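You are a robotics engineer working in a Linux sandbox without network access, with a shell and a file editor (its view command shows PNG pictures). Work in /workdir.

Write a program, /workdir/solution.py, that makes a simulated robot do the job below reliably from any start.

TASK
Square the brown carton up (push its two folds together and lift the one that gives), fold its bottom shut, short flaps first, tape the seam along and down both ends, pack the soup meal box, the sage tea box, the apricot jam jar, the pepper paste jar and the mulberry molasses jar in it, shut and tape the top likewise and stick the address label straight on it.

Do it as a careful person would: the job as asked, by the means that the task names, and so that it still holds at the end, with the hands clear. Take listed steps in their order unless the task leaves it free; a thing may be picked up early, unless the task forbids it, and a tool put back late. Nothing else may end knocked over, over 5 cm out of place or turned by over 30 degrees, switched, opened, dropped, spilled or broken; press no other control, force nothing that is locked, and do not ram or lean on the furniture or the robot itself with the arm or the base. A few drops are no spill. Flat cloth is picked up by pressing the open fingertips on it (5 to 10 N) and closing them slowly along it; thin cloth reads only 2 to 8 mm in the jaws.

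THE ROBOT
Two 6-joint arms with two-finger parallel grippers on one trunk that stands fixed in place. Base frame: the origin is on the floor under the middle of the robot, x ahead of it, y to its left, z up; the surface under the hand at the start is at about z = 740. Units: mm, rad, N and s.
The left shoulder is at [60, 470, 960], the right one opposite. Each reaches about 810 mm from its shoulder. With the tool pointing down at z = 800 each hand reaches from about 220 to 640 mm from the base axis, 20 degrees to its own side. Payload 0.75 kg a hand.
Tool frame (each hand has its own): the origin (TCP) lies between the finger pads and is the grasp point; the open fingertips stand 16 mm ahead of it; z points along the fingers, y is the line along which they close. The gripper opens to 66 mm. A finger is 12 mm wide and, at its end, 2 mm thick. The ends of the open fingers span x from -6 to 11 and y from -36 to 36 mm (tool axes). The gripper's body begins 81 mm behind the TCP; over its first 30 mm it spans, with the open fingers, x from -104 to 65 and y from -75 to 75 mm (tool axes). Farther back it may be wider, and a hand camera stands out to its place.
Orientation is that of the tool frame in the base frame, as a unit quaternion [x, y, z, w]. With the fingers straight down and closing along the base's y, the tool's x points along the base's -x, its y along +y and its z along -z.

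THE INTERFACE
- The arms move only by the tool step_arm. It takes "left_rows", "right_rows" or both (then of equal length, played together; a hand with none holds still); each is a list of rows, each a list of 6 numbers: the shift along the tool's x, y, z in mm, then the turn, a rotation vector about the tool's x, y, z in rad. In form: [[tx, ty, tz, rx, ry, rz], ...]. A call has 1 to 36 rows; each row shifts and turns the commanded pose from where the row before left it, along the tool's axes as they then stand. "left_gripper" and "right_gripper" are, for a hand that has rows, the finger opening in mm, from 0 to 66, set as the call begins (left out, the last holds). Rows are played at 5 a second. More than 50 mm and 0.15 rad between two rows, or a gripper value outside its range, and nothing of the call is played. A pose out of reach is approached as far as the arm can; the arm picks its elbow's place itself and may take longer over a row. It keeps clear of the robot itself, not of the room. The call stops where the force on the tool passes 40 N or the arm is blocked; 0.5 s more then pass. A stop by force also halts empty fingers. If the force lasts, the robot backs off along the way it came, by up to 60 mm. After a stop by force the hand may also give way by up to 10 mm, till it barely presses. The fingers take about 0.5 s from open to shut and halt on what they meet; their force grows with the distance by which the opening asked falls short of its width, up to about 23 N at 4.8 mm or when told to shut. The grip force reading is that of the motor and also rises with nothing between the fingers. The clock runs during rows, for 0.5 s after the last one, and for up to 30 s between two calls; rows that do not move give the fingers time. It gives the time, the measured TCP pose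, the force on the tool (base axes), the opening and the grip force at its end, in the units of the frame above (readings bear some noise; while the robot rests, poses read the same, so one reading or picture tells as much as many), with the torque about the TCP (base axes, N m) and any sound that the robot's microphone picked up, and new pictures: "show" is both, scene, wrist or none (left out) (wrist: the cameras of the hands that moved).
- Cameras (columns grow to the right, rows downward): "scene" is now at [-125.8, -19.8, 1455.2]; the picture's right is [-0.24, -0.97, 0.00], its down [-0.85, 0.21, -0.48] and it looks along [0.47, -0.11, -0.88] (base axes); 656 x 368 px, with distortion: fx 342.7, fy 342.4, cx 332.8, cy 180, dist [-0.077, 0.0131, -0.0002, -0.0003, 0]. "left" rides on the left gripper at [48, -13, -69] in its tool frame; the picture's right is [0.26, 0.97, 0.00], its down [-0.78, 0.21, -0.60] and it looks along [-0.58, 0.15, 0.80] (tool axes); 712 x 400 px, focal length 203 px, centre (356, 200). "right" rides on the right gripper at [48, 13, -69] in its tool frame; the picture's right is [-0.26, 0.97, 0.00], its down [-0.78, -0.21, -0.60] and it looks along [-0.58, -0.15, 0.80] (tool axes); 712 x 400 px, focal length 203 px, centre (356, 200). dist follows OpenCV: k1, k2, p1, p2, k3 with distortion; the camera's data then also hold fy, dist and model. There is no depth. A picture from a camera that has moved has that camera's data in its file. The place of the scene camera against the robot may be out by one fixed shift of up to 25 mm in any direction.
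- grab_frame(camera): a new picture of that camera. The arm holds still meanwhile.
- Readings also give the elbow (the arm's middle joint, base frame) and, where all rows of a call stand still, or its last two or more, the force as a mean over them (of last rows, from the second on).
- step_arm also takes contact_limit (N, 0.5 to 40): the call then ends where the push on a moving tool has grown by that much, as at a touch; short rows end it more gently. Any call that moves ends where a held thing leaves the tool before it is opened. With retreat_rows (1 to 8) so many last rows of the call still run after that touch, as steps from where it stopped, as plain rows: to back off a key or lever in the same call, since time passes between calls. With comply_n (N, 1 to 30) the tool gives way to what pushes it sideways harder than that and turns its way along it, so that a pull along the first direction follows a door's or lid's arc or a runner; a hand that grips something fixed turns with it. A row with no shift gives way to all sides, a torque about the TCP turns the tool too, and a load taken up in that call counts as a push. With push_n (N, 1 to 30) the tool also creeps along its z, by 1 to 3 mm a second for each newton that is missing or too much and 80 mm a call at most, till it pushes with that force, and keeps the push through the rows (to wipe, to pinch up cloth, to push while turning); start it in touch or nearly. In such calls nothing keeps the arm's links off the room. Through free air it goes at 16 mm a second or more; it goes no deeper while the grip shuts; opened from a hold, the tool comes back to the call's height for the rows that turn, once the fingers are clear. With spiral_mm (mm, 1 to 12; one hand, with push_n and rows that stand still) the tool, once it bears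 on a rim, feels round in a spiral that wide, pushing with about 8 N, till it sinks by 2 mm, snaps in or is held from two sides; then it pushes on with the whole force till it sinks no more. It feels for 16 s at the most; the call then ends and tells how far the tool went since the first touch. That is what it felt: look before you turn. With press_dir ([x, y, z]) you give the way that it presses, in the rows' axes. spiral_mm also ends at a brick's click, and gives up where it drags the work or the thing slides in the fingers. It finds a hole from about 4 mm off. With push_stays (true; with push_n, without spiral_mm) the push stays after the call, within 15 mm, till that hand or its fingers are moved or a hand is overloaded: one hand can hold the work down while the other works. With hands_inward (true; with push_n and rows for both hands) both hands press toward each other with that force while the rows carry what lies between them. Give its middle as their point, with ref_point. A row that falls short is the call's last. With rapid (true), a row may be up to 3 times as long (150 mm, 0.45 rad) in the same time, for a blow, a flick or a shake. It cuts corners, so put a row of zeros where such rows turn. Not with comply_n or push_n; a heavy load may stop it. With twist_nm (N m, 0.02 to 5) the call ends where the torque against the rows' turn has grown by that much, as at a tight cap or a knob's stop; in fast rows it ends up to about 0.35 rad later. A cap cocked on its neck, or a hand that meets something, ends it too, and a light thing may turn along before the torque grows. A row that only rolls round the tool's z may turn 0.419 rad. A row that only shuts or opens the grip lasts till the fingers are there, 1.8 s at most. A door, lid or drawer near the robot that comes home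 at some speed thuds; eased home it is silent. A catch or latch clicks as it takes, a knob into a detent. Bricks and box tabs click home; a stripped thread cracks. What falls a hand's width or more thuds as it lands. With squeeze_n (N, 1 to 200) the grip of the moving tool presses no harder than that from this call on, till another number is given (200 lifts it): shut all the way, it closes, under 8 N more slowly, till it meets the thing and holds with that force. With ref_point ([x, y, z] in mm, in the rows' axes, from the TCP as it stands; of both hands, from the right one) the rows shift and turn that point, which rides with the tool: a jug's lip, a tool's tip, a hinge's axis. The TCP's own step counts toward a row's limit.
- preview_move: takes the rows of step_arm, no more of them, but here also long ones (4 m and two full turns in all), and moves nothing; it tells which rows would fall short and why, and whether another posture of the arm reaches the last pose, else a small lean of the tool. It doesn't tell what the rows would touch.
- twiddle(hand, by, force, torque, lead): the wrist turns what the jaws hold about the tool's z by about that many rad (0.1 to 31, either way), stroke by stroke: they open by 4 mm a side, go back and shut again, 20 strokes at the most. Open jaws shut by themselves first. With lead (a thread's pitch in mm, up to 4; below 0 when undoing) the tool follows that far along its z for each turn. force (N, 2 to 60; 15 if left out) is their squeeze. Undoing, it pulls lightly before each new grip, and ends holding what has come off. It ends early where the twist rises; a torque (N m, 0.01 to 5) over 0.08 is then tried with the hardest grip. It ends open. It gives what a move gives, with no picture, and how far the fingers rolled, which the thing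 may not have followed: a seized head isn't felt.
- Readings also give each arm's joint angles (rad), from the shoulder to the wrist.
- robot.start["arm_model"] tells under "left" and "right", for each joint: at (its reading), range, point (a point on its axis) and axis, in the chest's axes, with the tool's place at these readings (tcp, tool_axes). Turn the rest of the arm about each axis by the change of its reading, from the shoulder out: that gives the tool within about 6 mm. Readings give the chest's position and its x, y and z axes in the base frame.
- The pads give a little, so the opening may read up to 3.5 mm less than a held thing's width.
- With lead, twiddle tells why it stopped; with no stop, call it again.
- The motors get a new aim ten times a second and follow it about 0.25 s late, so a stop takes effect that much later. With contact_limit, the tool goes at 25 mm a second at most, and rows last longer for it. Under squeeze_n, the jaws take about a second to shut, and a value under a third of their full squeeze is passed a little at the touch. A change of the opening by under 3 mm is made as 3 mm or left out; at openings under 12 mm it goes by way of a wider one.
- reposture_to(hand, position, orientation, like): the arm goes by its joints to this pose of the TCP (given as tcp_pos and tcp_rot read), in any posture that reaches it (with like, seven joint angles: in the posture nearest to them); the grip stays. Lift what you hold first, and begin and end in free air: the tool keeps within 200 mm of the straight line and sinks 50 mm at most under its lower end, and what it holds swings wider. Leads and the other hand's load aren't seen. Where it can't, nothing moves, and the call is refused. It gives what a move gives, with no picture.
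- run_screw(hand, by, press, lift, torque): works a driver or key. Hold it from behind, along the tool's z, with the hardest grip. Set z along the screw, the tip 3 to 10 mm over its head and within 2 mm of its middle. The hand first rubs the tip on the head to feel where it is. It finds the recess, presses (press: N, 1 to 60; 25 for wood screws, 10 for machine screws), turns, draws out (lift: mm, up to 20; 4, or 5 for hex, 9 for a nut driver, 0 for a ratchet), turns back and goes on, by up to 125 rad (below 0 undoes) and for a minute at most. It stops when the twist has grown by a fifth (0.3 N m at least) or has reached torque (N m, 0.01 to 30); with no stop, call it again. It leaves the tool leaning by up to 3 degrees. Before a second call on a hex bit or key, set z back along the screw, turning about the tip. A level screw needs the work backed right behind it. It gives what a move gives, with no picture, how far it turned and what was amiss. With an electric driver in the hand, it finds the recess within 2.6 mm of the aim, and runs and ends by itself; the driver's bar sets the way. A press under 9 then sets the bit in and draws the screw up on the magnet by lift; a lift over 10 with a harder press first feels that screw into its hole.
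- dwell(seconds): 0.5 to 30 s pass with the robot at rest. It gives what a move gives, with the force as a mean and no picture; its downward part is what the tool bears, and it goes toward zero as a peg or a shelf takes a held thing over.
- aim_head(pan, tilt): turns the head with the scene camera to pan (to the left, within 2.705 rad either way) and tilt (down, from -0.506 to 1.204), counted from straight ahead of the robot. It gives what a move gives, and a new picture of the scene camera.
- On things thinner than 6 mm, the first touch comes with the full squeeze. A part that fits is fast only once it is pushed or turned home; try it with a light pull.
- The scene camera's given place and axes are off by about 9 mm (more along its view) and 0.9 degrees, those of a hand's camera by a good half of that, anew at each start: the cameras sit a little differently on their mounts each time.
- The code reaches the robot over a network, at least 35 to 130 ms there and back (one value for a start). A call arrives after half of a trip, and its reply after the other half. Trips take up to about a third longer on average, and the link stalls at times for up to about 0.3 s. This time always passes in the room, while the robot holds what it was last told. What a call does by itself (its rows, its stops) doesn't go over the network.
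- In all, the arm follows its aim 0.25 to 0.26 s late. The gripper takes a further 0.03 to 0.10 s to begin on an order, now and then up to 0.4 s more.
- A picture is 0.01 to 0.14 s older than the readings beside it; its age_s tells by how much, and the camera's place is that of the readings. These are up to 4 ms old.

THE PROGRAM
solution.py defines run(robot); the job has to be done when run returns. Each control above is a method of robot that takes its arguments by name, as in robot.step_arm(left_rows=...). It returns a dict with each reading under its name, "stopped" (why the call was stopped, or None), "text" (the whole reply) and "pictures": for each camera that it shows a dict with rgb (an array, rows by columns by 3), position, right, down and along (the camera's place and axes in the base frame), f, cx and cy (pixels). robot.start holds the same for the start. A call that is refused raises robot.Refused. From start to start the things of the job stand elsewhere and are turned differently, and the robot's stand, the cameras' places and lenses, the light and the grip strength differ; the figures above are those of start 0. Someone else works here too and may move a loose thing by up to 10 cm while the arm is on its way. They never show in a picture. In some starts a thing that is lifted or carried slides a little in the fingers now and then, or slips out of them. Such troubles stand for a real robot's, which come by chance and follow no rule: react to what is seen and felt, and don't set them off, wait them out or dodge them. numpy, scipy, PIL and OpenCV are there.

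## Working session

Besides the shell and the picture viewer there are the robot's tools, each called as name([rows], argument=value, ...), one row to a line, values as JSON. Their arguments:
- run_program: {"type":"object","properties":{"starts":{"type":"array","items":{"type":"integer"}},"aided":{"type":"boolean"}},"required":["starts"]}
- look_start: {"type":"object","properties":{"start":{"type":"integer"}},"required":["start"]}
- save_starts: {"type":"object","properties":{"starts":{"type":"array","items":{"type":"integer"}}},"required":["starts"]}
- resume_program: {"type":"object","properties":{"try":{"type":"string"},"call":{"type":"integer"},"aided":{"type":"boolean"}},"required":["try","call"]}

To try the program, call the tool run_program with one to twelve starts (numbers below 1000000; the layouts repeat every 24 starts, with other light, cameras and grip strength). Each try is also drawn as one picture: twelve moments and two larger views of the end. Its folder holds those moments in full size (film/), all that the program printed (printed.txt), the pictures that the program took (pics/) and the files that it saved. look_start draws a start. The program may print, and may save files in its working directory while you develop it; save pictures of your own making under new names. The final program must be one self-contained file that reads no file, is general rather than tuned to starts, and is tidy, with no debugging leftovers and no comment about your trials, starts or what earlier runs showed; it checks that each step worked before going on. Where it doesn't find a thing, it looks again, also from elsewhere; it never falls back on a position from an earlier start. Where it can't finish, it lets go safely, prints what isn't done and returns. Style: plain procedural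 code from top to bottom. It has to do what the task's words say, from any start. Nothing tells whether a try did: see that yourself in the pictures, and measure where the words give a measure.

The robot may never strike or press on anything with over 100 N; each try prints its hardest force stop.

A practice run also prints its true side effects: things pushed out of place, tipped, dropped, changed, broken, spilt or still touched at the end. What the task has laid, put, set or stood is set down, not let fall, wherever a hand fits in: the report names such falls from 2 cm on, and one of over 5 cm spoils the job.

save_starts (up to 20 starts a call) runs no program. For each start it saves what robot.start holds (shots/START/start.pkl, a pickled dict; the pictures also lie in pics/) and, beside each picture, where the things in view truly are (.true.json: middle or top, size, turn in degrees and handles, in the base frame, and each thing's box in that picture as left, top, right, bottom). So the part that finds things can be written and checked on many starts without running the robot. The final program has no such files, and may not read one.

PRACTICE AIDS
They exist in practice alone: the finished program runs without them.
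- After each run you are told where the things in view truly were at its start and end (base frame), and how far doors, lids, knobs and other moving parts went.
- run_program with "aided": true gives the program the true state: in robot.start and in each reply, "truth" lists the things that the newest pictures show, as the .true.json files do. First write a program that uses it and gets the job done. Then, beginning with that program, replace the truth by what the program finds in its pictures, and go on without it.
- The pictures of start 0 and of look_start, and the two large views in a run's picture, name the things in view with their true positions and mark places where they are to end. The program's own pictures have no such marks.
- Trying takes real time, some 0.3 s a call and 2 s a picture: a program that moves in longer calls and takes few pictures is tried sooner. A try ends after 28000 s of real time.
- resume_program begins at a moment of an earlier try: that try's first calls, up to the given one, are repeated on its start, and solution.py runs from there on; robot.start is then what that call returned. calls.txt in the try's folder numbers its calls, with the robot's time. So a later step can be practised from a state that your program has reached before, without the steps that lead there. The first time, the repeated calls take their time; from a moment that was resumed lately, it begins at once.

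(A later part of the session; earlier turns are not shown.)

```bash
cd /workdir && ls src dev tmp | head -100 && wc -l src/*.py && cat src/a_base.py
```

```text
dev:
__pycache__
dry.py
edge.py
harness.py
job.py
kin.py
lay.py
mot.py
survey0.py
vis.py

src:
a_base.py
b_see.py
c_survey.py
d_carton.py
d_goods.py
e_erect.py
f_close.py
g_tape.py
h_pack.py
i_label.py
z_run.py

tmp:
a.png
a.py
b.png
ba.pkl
ba.py
cal1.pkl
cal1.py
cal2.py
d1.py
d2.py
d3.py
d4.py
dry
g1.py
g2.py
jm.py
lay.png
m.png
scenes.png
sfm.py
sfm0.pkl
sfm10.pkl
sfm5.pkl
stiff.npy
stiff.py
t.py
t1.py
t2.py
v.py
  394 src/a_base.py
  220 src/b_see.py
  210 src/c_survey.py
   57 src/d_carton.py
  182 src/d_goods.py
  137 src/e_erect.py
  128 src/f_close.py
  142 src/g_tape.py
   57 src/h_pack.py
  129 src/i_label.py
   34 src/z_run.py
 1690 total
"""Square up a flat carton, tape its bottom, pack it, tape its top and label it.

Units are mm and N; angles are in degrees, except for joints and rows. A pose is a pair of
position and rotation matrix in the base frame. The joint readings are calibrated against the
cameras first, and all poses in this file are true poses.
"""
import itertools
import re
from types import SimpleNamespace

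import cv2
import numpy as np
from scipy.spatial.transform import Rotation

SIDE = {'left': 1, 'right': -1}
TABLE = 740

UPPER_ARM, FOREARM, HAND, CRANK = 305.9, 300.0, 199.7, 0.1974
JOINT_RANGE = np.array([[-3.054, 3.054], [-1.815, 1.222], [0.035, 3.106],
                        [-3.054, 3.054], [-1.832, 2.199], [-3.054, 3.054]])
STIFFNESS = np.array([85, 230, 190, 45, 120, 20.0])  # N m per rad
# How far the joints sag for each metre of the wrist's and the tool's lever, and how far they trail unloaded (rad).
WRIST_SAG = np.array([0, 0.0354, 0.0246, 0, 0, 0])
TOOL_SAG = np.array([0, 0.0106, 0.0026, 0.044, 0.033, 0])
PLAY = np.array([0.005, 0.0032, 0.0055, 0.0031, 0.0021, 0.0069])
TIP = 0, 0, 16
NO_LOAD = 0, (0, 0, 0)  # a weight, and where it hangs in the tool

state = SimpleNamespace()


class Trouble(Exception):
    """A step did not work."""


# ---------------------------------------------------------------- geometry

def vec(*values):
    return np.array(values, float)


def unit(v):
    return v / np.linalg.norm(v, axis=-1, keepdims=True)


def sin(angle):
    return np.sin(np.radians(angle))


def cos(angle):
    return np.cos(np.radians(angle))


def heading(v):
    return np.degrees(np.arctan2(v[1], v[0]))


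def wrap(angle, period=360):
    return (angle + period / 2) % period - period / 2


def rot_x(angle):
    c, s = cos(angle), sin(angle)
    return np.array([[1, 0, 0], [0, c, -s], [0, s, c]])


def rot_y(angle):
    c, s = cos(angle), sin(angle)
    return np.array([[c, 0, s], [0, 1, 0], [-s, 0, c]])


def rot_z(angle):
    c, s = cos(angle), sin(angle)
    return np.array([[c, -s, 0], [s, c, 0], [0, 0, 1]])


def turn_of(matrix):
    return Rotation.from_matrix(matrix).as_rotvec()


def matrix_of(turn):
    return Rotation.from_rotvec(turn).as_matrix()


def facing(yaw, pitch=0, roll=0):
    """Tool axes whose fingers lean from straight down toward yaw; unrolled, the camera is below."""
    return rot_z(yaw) @ rot_y(180 - pitch) @ rot_z(roll)


def tip_at(point, axes, tip=TIP):
    """The pose that has the fingertips, or another place of the tool, at a point."""
    return point - axes @ tip, axes


def shifted(pose, by):
    return pose[0] + by, pose[1]


def raised(pose, height):
    return shifted(pose, vec(0, 0, height))


def backed(pose, by):
    return shifted(pose, -by * pose[1][:, 2])


def between(a, b, part):
    return a[0] + part * (b[0] - a[0]), a[1] @ matrix_of(part * turn_of(a[1].T @ b[1]))


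# ---------------------------------------------------------------- the arms

def shoulder(hand):
    return vec(60, 470 * SIDE[hand], 960)


def forward(hand, joints):
    """The tool's pose at these joint angles."""
    q = np.degrees(joints + vec(0, CRANK, -CRANK, 0, 0, 0))
    mirror = -SIDE[hand]
    upper = rot_z(mirror * q[0]) @ rot_y(q[1])
    fore = upper @ rot_y(q[2])
    axes = fore @ rot_z(mirror * q[3]) @ rot_y(q[4]) @ rot_z(mirror * q[5])
    return shoulder(hand) + UPPER_ARM * upper[:, 2] + FOREARM * fore[:, 2] + HAND * axes[:, 2], axes


def inverse(hand, pose, near=None):
    """Joint angles for a pose, with the wrist's posture nearest to near; None if out of reach."""
    wrist = pose[0] - HAND * pose[1][:, 2] - shoulder(hand)
    reach = np.linalg.norm(wrist)
    if not 60 < reach < UPPER_ARM + FOREARM - 1:
        return None
    pan = np.arctan2(wrist[1], wrist[0])
    tilt = np.arccos(wrist[2] / reach)
    tilt -= np.arccos((UPPER_ARM ** 2 + reach ** 2 - FOREARM ** 2) / (2 * UPPER_ARM * reach))
    bend = np.arccos((reach ** 2 - UPPER_ARM ** 2 - FOREARM ** 2) / (2 * UPPER_ARM * FOREARM))
    m = (rot_z(np.degrees(pan)) @ rot_y(np.degrees(tilt + bend))).T @ pose[1]
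    a, b, c = np.arctan2(m[1, 2], m[0, 2]), np.arccos(np.clip(m[2, 2], -1, 1)), np.arctan2(m[2, 1], -m[2, 0])
    mirror = vec(-1, 1, 1, -1, 1, -1) if hand == 'left' else 1
    plain = vec(pan, tilt - CRANK, bend + CRANK, a, b, c) * mirror
    flipped = wrap(vec(pan, tilt - CRANK, bend + CRANK, a + np.pi, -b, c + np.pi), 2 * np.pi) * mirror
    if near is None or np.abs(plain - near).sum() < np.abs(flipped - near).sum():
        return plain
    return flipped


def joint_room(joints):
    """How far the nearest joint is from its stop."""
    if joints is None:
        return -1
    return min((joints - JOINT_RANGE[:, 0]).min(), (JOINT_RANGE[:, 1] - joints).min())


def reachable(hand, poses, near=None, room=0.1):
    """Whether the arm can follow these poses without a jump and with something to spare."""
    for k, pose in enumerate(poses):
        joints = inverse(hand, pose, near)
        if joints is None or joint_room(joints - state.errors[hand][:6]) < room or joints[2] < 0.35 + room:
            return False
        if k and np.abs(joints - near).max() > 1:
            return False
        near = joints
    return True


def joint_readings(hand):
    return np.delete(state.reply[hand + '_joint angles'], 2)


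def joints_now(hand):
    return joint_readings(hand) + state.errors[hand][:6]


def pose_now(hand):
    return forward(hand, joints_now(hand))


def pose_reading(hand):
    return vec(*state.reply[hand + '_tcp_pos']), Rotation.from_quat(state.reply[hand + '_tcp_rot']).as_matrix()


def opening(hand):
    return state.reply[hand + '_gripper_width']


def levers(hand, joints, *points):
    """How points that ride with the tool move with each joint, in m per rad."""
    def places(trial):
        position, axes = forward(hand, trial)
        return position + np.array(points) @ axes.T

    return (np.array([places(joints + 1e-5 * axis) for axis in np.eye(6)]) - places(joints)).swapaxes(0, 1) / 1e-2


def pressing(hand, pose, force, point=TIP):
    """The aim under which the soft arm, standing at pose, exerts a force at a point of the tool."""
    joints = inverse(hand, pose, joints_now(hand))
    if joints is None:
        raise Trouble(f'a place is out of the {hand} arm\'s reach')
    return forward(hand, joints + levers(hand, joints, point)[0] @ force / STIFFNESS)


def order_for(hand, joints, senses):
    """The joint readings to ask for so that the joints, turning in these senses, get to these true angles."""
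    tool, wrist, load = levers(hand, joints, (0, 0, 0), (0, 0, -HAND), state.load[hand][1])[..., 2]
    sag = -(TOOL_SAG * tool + WRIST_SAG * wrist + state.load[hand][0] * load / STIFFNESS)
    return joints - state.errors[hand][:6] + state.trim[hand] - sag + senses * (PLAY + 0.45 * np.abs(sag))


# ---------------------------------------------------------------- keeping clear

def hull(pose, width=66):
    """Points on the outside of a hand."""
    half = width / 2
    points = [(x * (6 + 24 * t), y * (half + 3 + 29 * t), 16 - 82 * t)
              for t in np.linspace(0, 1, 5) for x in (-1, 0, 1) for y in (-1, 1)]
    points += itertools.product((-22, 22), range(-75, 76, 25), (-81, -110))
    points += [(x, y, z) for x, z in ((45, -66), (68, -78), (72, -105)) for y in (-35, 0, 35)]
    points += itertools.product((-60, -104), (-15, 15), (-86, -125))
    points += itertools.product((-40, 40), (-40, 40), (-150, -200, -240))
    return pose[0] + np.array(points) @ pose[1].T


def block(middle, yaw, half, top):
    """An upright block on the table."""
    return SimpleNamespace(middle=vec(*middle[:2], 0), yaw=yaw, half=vec(*half), top=top)


def beside(points, thing):
    """How far points lie from a block, seen from above."""
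    return (np.abs((points - thing.middle) @ rot_z(thing.yaw))[..., :2] - thing.half).max(-1)


def gap(points, thing):
    return np.maximum(beside(points, thing), points[:, 2] - thing.top).min()


def clearance(points, but=()):
    """The least distance of these points from the known things."""
    return min(gap(points, thing) for name, thing in state.things.items() if name not in but)


# ---------------------------------------------------------------- moving

def call(control, **arguments):
    reply = getattr(state.robot, control)(**arguments)
    if 'time_s' in reply:
        state.reply = reply
        state.sounds += ' '.join(re.findall(r'heard: (.*)', reply['text'])) + ' '
    return reply


def lay_out(ways, step, turn):
    """Cut the ways of both hands into poses that lie one row apart."""
    paths = {hand: [state.aim[hand]] for hand in ways}
    for ends in zip(*ways.values()):
        legs = [(paths[hand][-1], end) for hand, end in zip(ways, ends)]
        rows = max(max(np.linalg.norm(b[0] - a[0]) / step, np.linalg.norm(turn_of(a[1].T @ b[1])) / turn)
                   for a, b in legs)
        for hand, (a, b) in zip(ways, legs):
            paths[hand] += [between(a, b, part) for part in np.linspace(0, 1, int(rows) + 2)[1:]]
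    return paths


def orders_for(hand, path):
    """For each pose of a path: the pose to ask for, and the senses in which the joints turn there."""
    joints, orders = inverse(hand, path[0], joints_now(hand)), [(state.order[hand], state.senses[hand])]
    for pose in path[1:]:
        before, joints = joints, inverse(hand, pose, joints)
        if joints is None or joint_room(joints - state.errors[hand][:6]) < 0.02:
            raise Trouble(f'a place is out of the {hand} arm\'s reach')
        senses = np.clip(orders[-1][1] + (joints - (joints if before is None else before)) / 0.002, -1, 1)
        orders.append((forward(hand, order_for(hand, joints, senses)), senses))
    return orders


def move(ways, step=30, turn=0.09, wait=0, grip=None, **options):
    """Move hands through poses ({hand: pose or list of poses}); tells why it stopped, if it did."""
    ways = {hand: [way] if isinstance(way, tuple) else list(way) for hand, way in ways.items()}
    paths = {hand: path + path[-1:] * wait for hand, path in lay_out(ways, step, turn).items()}
    orders = {hand: orders_for(hand, path) for hand, path in paths.items()}
    rows = {hand: np.array([np.r_[a[1].T @ (b[0] - a[0]), turn_of(a[1].T @ b[1])]
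                            for (a, _), (b, _) in itertools.pairwise(orders[hand])]) for hand in ways}
    if (np.linalg.norm(np.vstack(list(rows.values())).reshape(-1, 2, 3), axis=2) > (49, 0.148)).any():
        if step < 2:
            raise Trouble('a way leads through a kink of the arm')
        return move(ways, step / 2, turn / 2, wait, grip, **options)
    for hand in ways if grip is not None else ():
        options[hand + '_gripper'] = grip
    count = len(next(iter(paths.values()))) - 1
    for first in range(0, count, 36):
        last = min(first + 36, count)
        options.update({hand + '_rows': rows[hand][first:last].tolist() for hand in ways})
        leads = {hand: state.order[hand][0] - pose_reading(hand)[0] for hand in ways}
        reply = call('step_arm', **options)
        for hand in ways:
            state.aim[hand], (state.order[hand], state.senses[hand]) = paths[hand][last], orders[hand][last]
            if reply['stopped']:
                note_stop(hand, orders[hand][first:last + 1], leads[hand], reply)
        if reply['stopped']:
            if 'left the tool' not in reply['stopped'] or any(state.load[hand][0] for hand in ways):
                return reply['stopped']
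            # A flap has slipped from between empty fingers: go on with the rest of the way.
            done = min(count, first + int(re.search(r'in row (\d+)', reply['text']).group(1)) + 1)
            return move({hand: path[done:] for hand, path in paths.items()}, step * 1.01, turn * 1.01)
    return None


def note_stop(hand, orders, lead, reply):
    """Work out where the robot's command, which began a call with this lead on the tool, lies after a stop."""
    state.aim[hand], state.order[hand] = pose_now(hand), pose_reading(hand)
    row = re.search(r'in row (\d+)', reply['text'])
    if row:
        k = min(int(row.group(1)), len(orders) - 1)
        (a, _), (b, state.senses[hand]) = orders[k - 1], orders[k]
        if 'on the row\'s line' in reply['text']:
            along = b[0] - a[0]
            state.order[hand] = between(a, b, (pose_reading(hand)[0] + lead - a[0]) @ along / max(along @ along, 1e-6))


def go(hand, way, **options):
    return move({hand: way}, **options)


def nudge(hand, by, **options):
    return go(hand, shifted(state.aim[hand], vec(*by)), **options)


def set_grip(hand, width, **options):
    return go(hand, state.aim[hand], grip=width, wait=3, **options)


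def touch_down(hand, pose, force=6):
    """Lower a hand onto what lies under it at about this pose; tells how much higher that was."""
    go(hand, raised(pose, 22), step=15)
    settle(hand)
    go(hand, raised(pose, 12), step=4)
    if not go(hand, raised(pose, -25), step=3, contact_limit=force):
        raise Trouble(f'the {hand} hand found nothing to bear on')
    return pose_now(hand)[0][2] - pose[0][2]


def settle(hand, within=2):
    """In free air, work off what the arm still lags behind its aim."""
    for _ in range(3):
        if np.abs(state.aim[hand][0] - pose_now(hand)[0]).max() < within:
            break
        short = inverse(hand, state.aim[hand], joints_now(hand)) - joints_now(hand)
        state.trim[hand] = state.trim[hand] + np.clip(short, -0.02, 0.02) * (short * state.senses[hand] > 0)
        state.senses[hand] = np.where(np.abs(short) > 0.002, np.sign(short), state.senses[hand])
        go(hand, state.aim[hand], wait=1)


def swing(hand, joints, halvings=3):
    """Go to these joint angles, all joints together."""
    state.trim[hand] = np.zeros(6)
    senses = np.sign(joints - joints_now(hand))
    order = np.clip(order_for(hand, joints, senses), *JOINT_RANGE.T)
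    position, axes = forward(hand, order)
    try:
        call('reposture_to', hand=hand, position=position.tolist(), like=np.insert(order, 2, 0).tolist(),
             orientation=Rotation.from_matrix(axes).as_quat().tolist())
        state.aim[hand], state.order[hand], state.senses[hand] = forward(hand, joints), (position, axes), senses
    except state.robot.Refused:
        if not halvings:
            raise Trouble(f'the {hand} arm finds no way') from None
        swing(hand, (joints_now(hand) + joints) / 2, halvings - 1)
        swing(hand, joints, halvings - 1)


def travel(hand, pose, near=None):
    """Take an empty hand to a pose, over whatever stands in between."""
    start, end = joints_now(hand), inverse(hand, pose, near)
    if end is None or joint_room(end - state.errors[hand][:6]) < 0.01:
        raise Trouble(f'a place is out of the {hand} arm\'s reach')
    wanted = min(30, *(clearance(hull(forward(hand, joints))) - 5 for joints in (start, end)))
    routes = [[start, end]]
    for lift in (0.15, 0.3, 0.5, 0.7):
        up = vec(0, -lift, 0, 0, 0, 0)
        routes += [[start, (start + end) / 2 + up, end], [start, start + up, end + up, end]]

    def room(route):
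        return min(clearance(hull(forward(hand, a + part * (b - a))))
                   for a, b in itertools.pairwise(route) for part in np.linspace(0, 1, 16))

    route = next((route for route in routes if room(route) >= wanted), None) or max(routes, key=room)
    for joints in route[1:]:
        swing(hand, joints)


def park(*hands):
    """Take hands out of the scene camera's view of the table."""
    for hand in hands:
        travel(hand, (vec(230, 540 * SIDE[hand], 1080), facing(20 * SIDE[hand], 15)))
```

```bash
cd /workdir && cat src/e_erect.py src/d_carton.py src/z_run.py dev/harness.py
```

```text
# ---------------------------------------------------------------- setting the carton up

def locate_flat_carton():
    for view in views_from_elsewhere():
        place = find_flat_carton(view)
        if place is not None:
            note_place('flat carton', place)
            return place
    raise Trouble('the flat carton is nowhere to be seen')


def drag_flat_carton():
    """Slide the flat carton under two fingertips to where both hands have room at its folds."""
    gun = state.places['tape gun']
    goal = vec(max(320, gun[0] - 70), gun[1] + 433, 0)
    for _ in range(6):
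        park('right')
        place = locate_flat_carton()
        if (np.abs(place - goal) < (15, 15, 5)).all():
            return

        def over(part, height=0):
            x, y, yaw = place + part * (goal - place)
            return tip_at(placed(vec(0, -75, TABLE + 12 + height), x, y, yaw), facing(90 + yaw))

        travel('right', over(0, 70))
        set_grip('right', 66)
        height = touch_down('right', over(0))
        pull = vec(*3 * unit(goal - place)[:2], -10)
        go('right', [pressing('right', over(part, height), pull) for part in np.linspace(0, 1, 8)], step=10, turn=0.04)
        go('right', raised(pose_now('right'), 70), step=15)
    raise Trouble('the flat carton cannot be slid into place')


def fold_aim(hand, place, level, angle, force=0, off=0):
    """A hand's aim at its fold of the lying carton, whose short walls stand at this angle and bear this force.

    The left hand is a stop on the table; the right one has the upper edge of its fingertips in the fold's
    notch. The carton is let slide to the right as it rises.
    """
    bending = np.interp(angle, (5, 20), (0, 4)) * (force > 0)
    push = force * vec(0, cos(angle), -sin(angle)) + bending * vec(0, sin(angle), cos(angle))
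    if hand == 'left':
        axes, tip = facing(-90, np.interp(angle, (40, 90), (35, 44)), -90), TIP
        point, push = vec(0, 113 + off, level), vec(0, -push[1], -2 - 0.4 * push[1])
    else:
        axes, tip = facing(90, np.interp(angle, (40, 130), (36, 0))), (-6, 0, 16)
        point = vec(0, -111 - 150 * cos(angle) - off, level + 2 + 150 * sin(angle))
    frame, slide = rot_z(place[2]), vec(0, np.interp(angle, (15, 50), (0, 50)), 0)
    return pressing(hand, tip_at(placed(point - slide, *place), frame @ axes, tip), frame @ push, tip)


def square_up(last=138):
    """Push the folds together, lift the right one and bend the walls past square, for they spring back."""
    place, level = locate_flat_carton(), {}

    def push(hands, *stages):
        return move({hand: [fold_aim(hand, place, level[hand], *stage) for stage in stages] for hand in hands}, step=6)

    for hand in SIDE:
        pose = fold_aim(hand, place, TABLE, 2, off=16)
        travel(hand, raised(pose, 70))
        set_grip(hand, 0 if hand == 'left' else 66)
        level[hand] = TABLE + touch_down(hand, pose)
    push(SIDE, (2, 0), (2, 10), (10, 10), (12, 20), (15, 20), (25, 13), (40, 9))
    span = np.linalg.norm(backed(pose_now('left'), -16)[0] - backed(pose_now('right'), -16)[0])
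    push(SIDE, (50, 9), (60, 10), (70, 12), (80, 15), (93, 17))
    go('left', [raised(fold_aim('left', place, level['left'], 93, off=off), height) for off, height in ((22, 6), (90, 110))], step=15)
    park('left')
    push(['right'], (100, 16), (110, 13), (120, 10), (130, 8), (last, 8))
    call('dwell', seconds=4); look()
    push(['right'], *((angle, 3) for angle in (130, 120, 110, 100)))
    nudge('right', (0, -20, 50))
    park('right')
    del state.things['flat carton']
    state.carton = place - 55 * rot_z(place[2])[:, 1]
    print('span', span, locate_carton(LYING))


def stand_up(rim, x, y):
    """Take the lying carton by its upper near flap and stand it on its far end, with that flap's hinge at rim."""
    place = state.carton
    start = placed(vec(-50.5, 0, TABLE + 155), *place)
    end = vec(x + 77, y, rim)

    def holding(hinge, yaw, pitch, back=35):
        return backed((hinge, rot_z(yaw) @ rot_y(pitch) @ facing(10, 90, -90)), back)

    travel('right', raised(holding(start, place[2], 25, 130), 60))
    set_grip('right', 66)
    go('right', [raised(holding(start, place[2], 25, back), -12) for back in (120, 35)], step=15)
    go('right', holding(start, place[2], 25), step=4, wait=3, grip=0); look()
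    if opening('right') < 1:
        raise Trouble('the flap was missed')
    state.load['right'] = 1, (0, 0, 90)
    go('right', [holding(start + vec(20, 0, 40), place[2], 35), holding(vec(end[0] - 70, y, 970), 0, 55),
                 holding(vec(end[0] - 25, y, max(960, rim + 75)), 0, 80), holding(end + vec(0, 0, 50), 0, 96)], step=15); look()
    go('right', [holding(end + vec(0, 0, 20), 0, 96), holding(end + vec(0, 0, -2), 0, 92)], step=6); look()
    state.load['right'] = NO_LOAD
    set_grip('right', 66)
    go('right', backed(state.aim['right'], 90))
    state.carton = vec(x, y, 0)
    note_carton(rim + 77)
    park('right')


def turn_over():
    """Press both hands on the ends of the carton, whose taped bottom is up, and roll it away onto its side."""
    locate_carton(BOTTOM_RIM, SHUT)
    place = state.carton
    start = placed(vec(-48, 0, 0), *place)

    def aim(hand, tilt, height, off=0, force=0, pitch=84):
        s, part = SIDE[hand], sin(tilt)
        frame = rot_z((1 - part) * place[2])
        middle = start + part * (vec(400, -190, 0) - start) + vec(0, 0, TABLE + 148 * cos(tilt) + 126 * sin(tilt) + height)
        axes = frame @ rot_x(s * (90 - pitch)) @ rot_y(15 + tilt) @ facing(-90 * s, 90)
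        return pressing(hand, tip_at(middle + s * (113.5 + off) * frame[:, 1], axes), -s * force * frame[:, 1])

    def both(*stages, **options):
        move({hand: [aim(hand, *stage) for stage in stages] for hand in SIDE}, **options)

    for hand in SIDE:
        travel(hand, aim(hand, 0, 130, 57, 0, 60))
        set_grip(hand, 36)
    both((0, 0, 32), step=20)
    both((0, 0), (0, 0, 0, 12), step=5); look()
    both(*((tilt, 25, 0, 12) for tilt in range(0, 41, 10)), step=10, turn=0.07); look()
    both(*((tilt, 25, 0, 12) for tilt in range(50, 91, 10)), step=10, turn=0.07); look()
    both((90, -6, 0, 12), (90, -6), (90, -6, 37), step=6); look()
    both((90, 134, 77, 0, 60))
    state.carton = vec(378, -190, 0)
    note_carton(TABLE + 160, 50)
    park('left', 'right')
    locate_carton(LYING, OPEN, SHUT)


# ---------------------------------------------------------------- seeing the open carton

BOTTOM_RIM, TOP_RIM = TABLE + 177, TABLE + 101  # the long flaps' hinges when that end is up
OPEN, SHUT = vec(0, 0, 0, 0), vec(90, 90, 90, 90)  # angles of the near, left, far and right flap
LYING = None


def carton_faces(rim, upper, lower, skew):
    """The standing carton with these flap angles at its ends or, with no rim, the carton on its side."""
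    ring = np.array([(x * cos(skew), y + x * sin(skew), 0) for x, y in ((-78, -113), (-78, 113), (78, 113), (78, -113))])
    faces = []
    for k, (a, b) in enumerate(zip(ring, np.roll(ring, -1, 0))):
        along, hinge = unit(b - a), vec(0, 0, 47 if k % 2 else 50.5)
        faces.append((a - hinge, b - hinge, b + hinge, a + hinge))
        for sign, angle in ((1, upper[k]), (-1, lower[k])):
            flap = 77 * (sin(angle) * np.cross(along, vec(0, 0, 1)) + vec(0, 0, sign * cos(angle)))
            c, d = a + 4 * along + sign * hinge, b - 4 * along + sign * hinge
            faces.append((c, d, d + flap, c + flap))
    if rim is LYING:
        return np.array(faces) @ rot_y(-90).T + vec(0, 78 * sin(skew), TABLE + 78.5 * cos(skew))
    return np.array(faces) + vec(0, 0, rim - 50.5)


def match_carton(view, faces, guess):
    """Roughly where near guess these faces best cover cardboard and leave the table free."""
    rgb = view.shot.rgb
    worth = np.float32(shows(rgb, CARD) | shows(rgb, TAPE)) - np.float32(shows(rgb, GREEN))
    middle, best = vec(*guess[:2], faces[..., 2].mean()), (-np.inf, guess)
    for turn in range(-30, 31, 10):
        cover = np.float32(silhouette(view, placed(faces, *guess[:2], guess[2] + turn)))
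        score = cv2.matchTemplate(np.pad(worth, 70), cover, cv2.TM_CCORR) / np.sqrt(cover.sum()) - 0.05 * abs(turn)
        shift = vec(*np.unravel_index(score.argmax(), score.shape))[::-1] - 70
        if score.max() > best[0]:
            best = score.max(), vec(*on_level(view, project(view, middle) + shift, middle[2])[:2], guess[2] + turn)
    return best[1]


def note_carton(top, spread=0):
    state.things['carton'] = block(state.carton, state.carton[2], (80 + spread, 115 + spread), top)


def locate_carton(rim, upper=OPEN, lower=None, loose=3):
    """Measure the carton's place; tells its skew and the angles of its upper flaps, which may be loose degrees off."""
    lower = (SHUT if rim == TOP_RIM else OPEN) if lower is None else lower
    for view in views_from_elsewhere():
        guess = match_carton(view, carton_faces(rim, upper, lower, 0), state.carton)
        figures, share = fit(lambda f: [(view, placed(carton_faces(rim, f[4:], lower, f[3]), *f[:3]), CARD)],
                             (*guess, 0, *upper), (15, 15, 8, 15 if rim is LYING else 3, *[loose] * 4), (16, 9, 5, 3))
        if share > 0.5:
            state.carton = figures[:3]
            faces = carton_faces(rim, figures[4:], lower, figures[3]).reshape(-1, 3)
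            low, high = faces.min(0), faces.max(0)
            state.things['carton'] = block(placed((low + high) / 2, *state.carton), figures[2], (high - low)[:2] / 2, high[2])
            return figures[3], figures[4:]
    raise Trouble('the carton is not as it should be')


# ---------------------------------------------------------------- the job

def start_up(robot):
    state.robot, state.reply, state.places, state.gains = robot, robot.start, {}, {}
    state.sounds = ''
    state.things = {'unknown': block((450, 0), 0, (250, 900), TABLE + 80), 'stand': block((100, 0), 0, (100, 700), 835)}
    state.errors = {'scene': np.zeros(7), 'left': np.zeros(12), 'right': np.zeros(12)}
    state.aim, state.order, state.senses, state.trim, state.load = {}, {}, {}, {}, {}
    for hand in SIDE:
        state.aim[hand], state.order[hand], state.load[hand] = pose_now(hand), pose_reading(hand), NO_LOAD
        state.senses[hand], state.trim[hand] = np.zeros(6), np.zeros(6)


def get_ready():
    park('left', 'right')
    call('aim_head', pan=-0.25, tilt=0.93)


def stand_bottom_up():
    stand_up(BOTTOM_RIM, max(345, state.table_front + 92), -185)


def stand_top_up():
    turn_over()
    stand_up(TOP_RIM, max(348, state.table_front + 92), -22)


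def tape(rim):
    take_gun()
    measure_gun()
    tape_seam(rim)
    put_gun_back()
"""development only: loads src/*.py as one module, logs, checkpoints"""
import sys,glob,os,pickle,json,types,time,traceback,re
import numpy as np, cv2
np.set_printoptions(precision=1,suppress=True,linewidth=220)
def build(): return ''.join(open(f).read() for f in sorted(glob.glob('/workdir/src/*.py')))
m=types.ModuleType('main'); sys.modules['main']=m
for f in sorted(glob.glob('/workdir/src/*.py')): exec(compile(open(f).read(),f,'exec'),m.__dict__)
from main import *
D=types.SimpleNamespace(marks=[],n=0,truth={},fresh=[],verbose=False,log=None)
def T(n): return D.truth[n]
def C(n): return vec(*D.truth[n]['centre'])
def tsum():
    out=[]
    for t in D.fresh:
        n=t['name'].replace('brown carton','C')
        if 'moves' in t:
            if abs(t['now'])>1.5: out.append(n[2:].replace('bottom flap','B').replace('top flap','T').replace(' ','').replace('wall','W').replace('front','f').replace('back','b').replace('left','l').replace('right','r')+'%d'%t['now'])
        elif n=='C': out.append('C%s y%d t%d'%([int(x) for x in t['centre']],t['yaw'],t['tilt']))
    return ' '.join(sorted(out))
def say(*a):
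    print(*a); D.log.write(' '.join(map(str,a))+'\n')
def note(*a): D.log.write(' '.join(map(str,a))+'\n')
class Proxy:
    def __init__(s,r): s.r=r; s.start=r.start; s.Refused=r.Refused
    def __getattr__(s,name):
        def f(**k):
            who=[x.name for x in traceback.extract_stack()[:-1] if '/src/' in x.filename and x.name not in('call','move','go','<lambda>')]
            D.n+=1
            try: r=getattr(s.r,name)(**k)
            except s.r.Refused as e: D.n-=1; note('#%d REFUSED'%D.n,who,str(e)[:200]); raise
            if r.get('truth') is not None and r.get('pictures'):
                D.fresh=r['truth']; D.truth.update({t['name']:t for t in r['truth']})
            rd=r if 'time_s' in r else state.reply
            for c,p in (r.get('pictures') or {}).items():
                cv2.imwrite(f'im/{D.n:03d}{c[0]}.png',p['rgb'][:,:,::-1])
                pickle.dump(dict(data={a:b for a,b in p.items() if a!='rgb'},read={a:b for a,b in rd.items() if a not in('pictures','truth','arm_model')},truth=r.get('truth'),known=dict(D.truth),errors=state.errors,things=state.things,gains=state.gains),open(f'im/{D.n:03d}{c[0]}.pkl','wb'))
            line='#%d %s'%(D.n,'.'.join(who[-2:]) or name)
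            for h in SIDE:
                if h+'_rows' in k or k.get('hand')==h:
                    p=forward(h,np.delete(rd[h+'_joint angles'],2)+state.errors[h][:6])[0]
                    line+=' %s%s F%s w%.0f'%(h[0],p.round().astype(int),np.round(rd[h+'_ft_force']).astype(int),rd[h+'_gripper_width'])
            line+=''.join(' '+l for l in r['text'].split('\n') if l.startswith('heard'))
            if r.get('stopped'): line+=' STOP '+str(r['stopped'])[:70]
            if r.get('pictures'): line+=' '+tsum()
            odd=r.get('stopped') and 'as much as was asked' not in r['text']
            (say if odd or (D.verbose and name!='dwell') else note)(line)
            return r
        return f
def checkpoint(name):
    d={k:v for k,v in vars(state).items() if k not in('robot','reply')}
    pickle.dump(dict(state=d,n=D.n,truth=D.truth,t=state.reply['time_s'],q=np.r_[joint_readings('left'),joint_readings('right')]),open('st/%04d.pkl'%D.n,'wb'))
    note('== %s: call %d'%(name,D.n)); D.marks.append('%s %d'%(name,D.n))
def START(robot): return os.path.basename(os.getcwd()).split('_')[-1]
def begin(robot,verbose=False):
    os.makedirs('im',exist_ok=True); os.makedirs('st',exist_ok=True); D.log=open('log.txt','w',buffering=1); D.verbose=verbose
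    m.start_up(Proxy(robot)); D.n=0
    D.truth={t['name']:t for t in robot.start.get('truth') or []}
    if robot.start['time_s']>0:
        q=np.r_[joint_readings('left'),joint_readings('right')]
        for f in sorted(glob.glob('/workdir/runs/*/st/*.pkl'),reverse=True):
            if int(f.split('/')[3][:3])<79: continue
            s=pickle.load(open(f,'rb'))
            if abs(s['t']-robot.start['time_s'])<1.6 and np.abs(s['q']-q).max()<0.06 and s.get('start',START(robot))==START(robot):
                vars(state).update(s['state']); D.n=s['n']; D.truth=s['truth']
                L=[l.split() for l in open(f.split('/st/')[0]+'/calls.txt') if l[0].isdigit()]
                D.n=int(min(L,key=lambda l:abs(float(l[1])-robot.start['time_s'])+0.001*abs(int(l[0])-s['n']))[0]); return
        raise SystemExit('no checkpoint %s %s %s'%(robot.start['time_s'],q.round(2).tolist(),os.getcwd()))
def steps(*fs):
    for f in fs:
        f,*a=f if isinstance(f,tuple) else (f,)
        t=time.process_time()
        try: f(*a)
        except Exception as e:
            say('FAILED',f.__name__,repr(e),[(x.name,x.lineno) for x in traceback.extract_tb(e.__traceback__)][1:]); checkpoint('failed'); look(); return False
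        checkpoint(f.__name__)
    return True
def away():
    state.robot.r.aim_head(pan=2.6,tilt=-0.4)
def load(f):
    """offline: a saved picture as a view"""
    d=pickle.load(open(f[:-4]+'.pkl','rb')); name={'s':'scene','l':'left','r':'right'}[f[-5]]
    class R:
        def grab_frame(s,camera): return dict(d['read'],pictures={name:dict(d['data'],rgb=cv2.imread(f)[:,:,::-1])})
        def dwell(s,**k): return d['read']
    state.sounds=''; state.robot=R(); state.reply=d['read']; state.errors=d['errors']; state.things=d['things']; D.truth=d['known']; D.fresh=d['truth'] or []
    if d.get('gains'): state.gains=dict(d['gains'])
    elif getattr(D,'dir',None)!=os.path.dirname(f): state.gains={}
    D.dir=os.path.dirname(f)
    return look(name)
def bgr(v): return np.uint8(np.clip(v.shot.rgb[:,:,::-1],0,255)).copy()
def sheet(ims,cols,scale=1,name='/workdir/tmp/m.png'):
    ims=[cv2.resize(i,None,fx=scale,fy=scale,interpolation=cv2.INTER_AREA if scale<1 else cv2.INTER_CUBIC) for i in ims]
    H,Wd=max(i.shape[0] for i in ims),max(i.shape[1] for i in ims); ims=[np.pad(i,((0,H-i.shape[0]),(0,Wd-i.shape[1]),(0,0))) for i in ims]
    ims+=[ims[0]*0]*(-len(ims)%cols); cv2.imwrite(name,np.vstack([np.hstack(ims[i:i+cols]) for i in range(0,len(ims),cols)]))
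def dots(im,v,P,col=(0,255,255),s=1):
    for u in project(v,np.reshape(P,(-1,3)))*s:
        if 0<=u[0]<im.shape[1] and 0<=u[1]<im.shape[0]: im[int(u[1]),int(u[0])]=col
def pics(run,pat='*'): return sorted(glob.glob('/workdir/runs/%s/im/%s.png'%(run,pat)))
def terr():
    """errors of the noted places against the truth"""
    out=[]
    for n,p in state.places.items():
        k={'flat carton':'brown carton','tape gun':'red tape gun','label':'address label'}.get(n,n)
        if k not in D.truth: continue
        t=T(k); c=vec(*(t['handles'][0] if 'gun' in k else t['centre'])); e=p[:2]-c[:2]
        a=wrap(p[2]-t['yaw']-(90 if n in('flat carton','label') else 0),180)
        out.append('%s(%.0f,%.0f%s)'%(n[:4],*e,'' if 'jar' in n else ',%.0f'%a))
    return ' '.join(out)

_move=m.move
def _logged(ways,*a,**k):
    r=_move(ways,*a,**k)
    note('      lag',*[(pose_now(h)[0]-state.aim[h][0]).round().astype(int) for h in ways])
    if getattr(D,'trace',None): D.trace(ways)
    return r
m.move=move=_logged
m.print=note

def cerr():
    """the noted carton place against the truth"""
    F={t['name'][13:]:t for t in D.fresh if t['name'].startswith('brown carton ')}
    if 'inside' in F and D.truth['brown carton'] in D.fresh:
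        t=D.truth['brown carton']; c=vec(*(F['inside']['top'] if t['tilt']>45 else t['centre']))
        return 'cerr %s'%np.round([*(state.carton[:2]-c[:2]),wrap(state.carton[2]-t['yaw']-90,180)],1)
    return 'cerr ?'
_locate=m.locate_carton
def _loc(*a,**k):
    r=_locate(*a,**k); note('      carton',state.carton.round(),'skew %.0f'%r[0],r[1].round(),cerr()); return r
m.locate_carton=locate_carton=_loc

def gun_truth():
    """gun frame at the handle's middle, in the tool, from the truth"""
    t=T('red tape gun'); p,R=pose_now('right')
    hc=R.T@(vec(*t['handles'][0])-p); d=unit(R.T@(vec(*t['centre'])-vec(*t['handles'][0])))
    y=vec(0,1,0); z=unit(np.cross(d,y)); n=np.cross(z,d); a=np.arctan2(17,90.7)
    x=d*np.cos(a)-n*np.sin(a); G=np.column_stack([x,np.cross(z,x),z])
    return hc,G
def gun_say():
    if not any(t['name']=='red tape gun' for t in D.fresh): return 'no gun'
    h,G=gun_truth(); return 'gun %s pitch %.1f give %.1f roller %s'%(h.round(1),np.degrees(np.arctan2(G[0,0],G[2,0])),np.degrees(np.arcsin(G[1,0])),(h+G@ROLLER).round())

def gun_trace(rim):
    def f(ways):
        if len(ways)<2: return
        heard=[l for l in state.reply['text'].split('\n') if l.startswith('heard')]; w=opening('right'); rp=state.reply
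        look()
        out='#%d T%.2f L%.0f %s'%(D.n,rp['right_ft_torque'][0],rp['left_ft_force'][2],' '.join(heard))
        if any(t['name']=='red tape gun' for t in D.fresh):
            h,G=gun_truth(); p,R=pose_now('right'); Z=rot_z(state.carton[2]); o=Z.T@(p+R@(h+G@ROLLER)-vec(*state.carton[:2],rim)); a=(Z.T@R@G)[:,0]
            out+=' u%.0f z%.0f x%.0f lean%.0f give%.0f pitch%.0f'%(-o[1],o[2],o[0],np.degrees(np.arctan2(a[1],-a[2])),-np.degrees(np.arcsin(G[1,0])),np.degrees(np.arctan2(G[0,0],G[2,0])))
        say(out,' '.join(tsum().split()[:4]) if 'C[' in tsum() else '')
    D.trace=f

def brief():
    """what the log of this run says, in short"""
    pass
def JOB():
    return [get_ready,calibrate,survey,clear_goods,drag_flat_carton,square_up,stand_bottom_up,(fold_shut,BOTTOM_RIM),(tape,BOTTOM_RIM),stand_top_up,spread_flaps,
            *[(pack,n) for n in GOODS],(push_carton,'left',-180,SPREAD),(fold_shut,TOP_RIM),(tape,TOP_RIM),stick_label]
```

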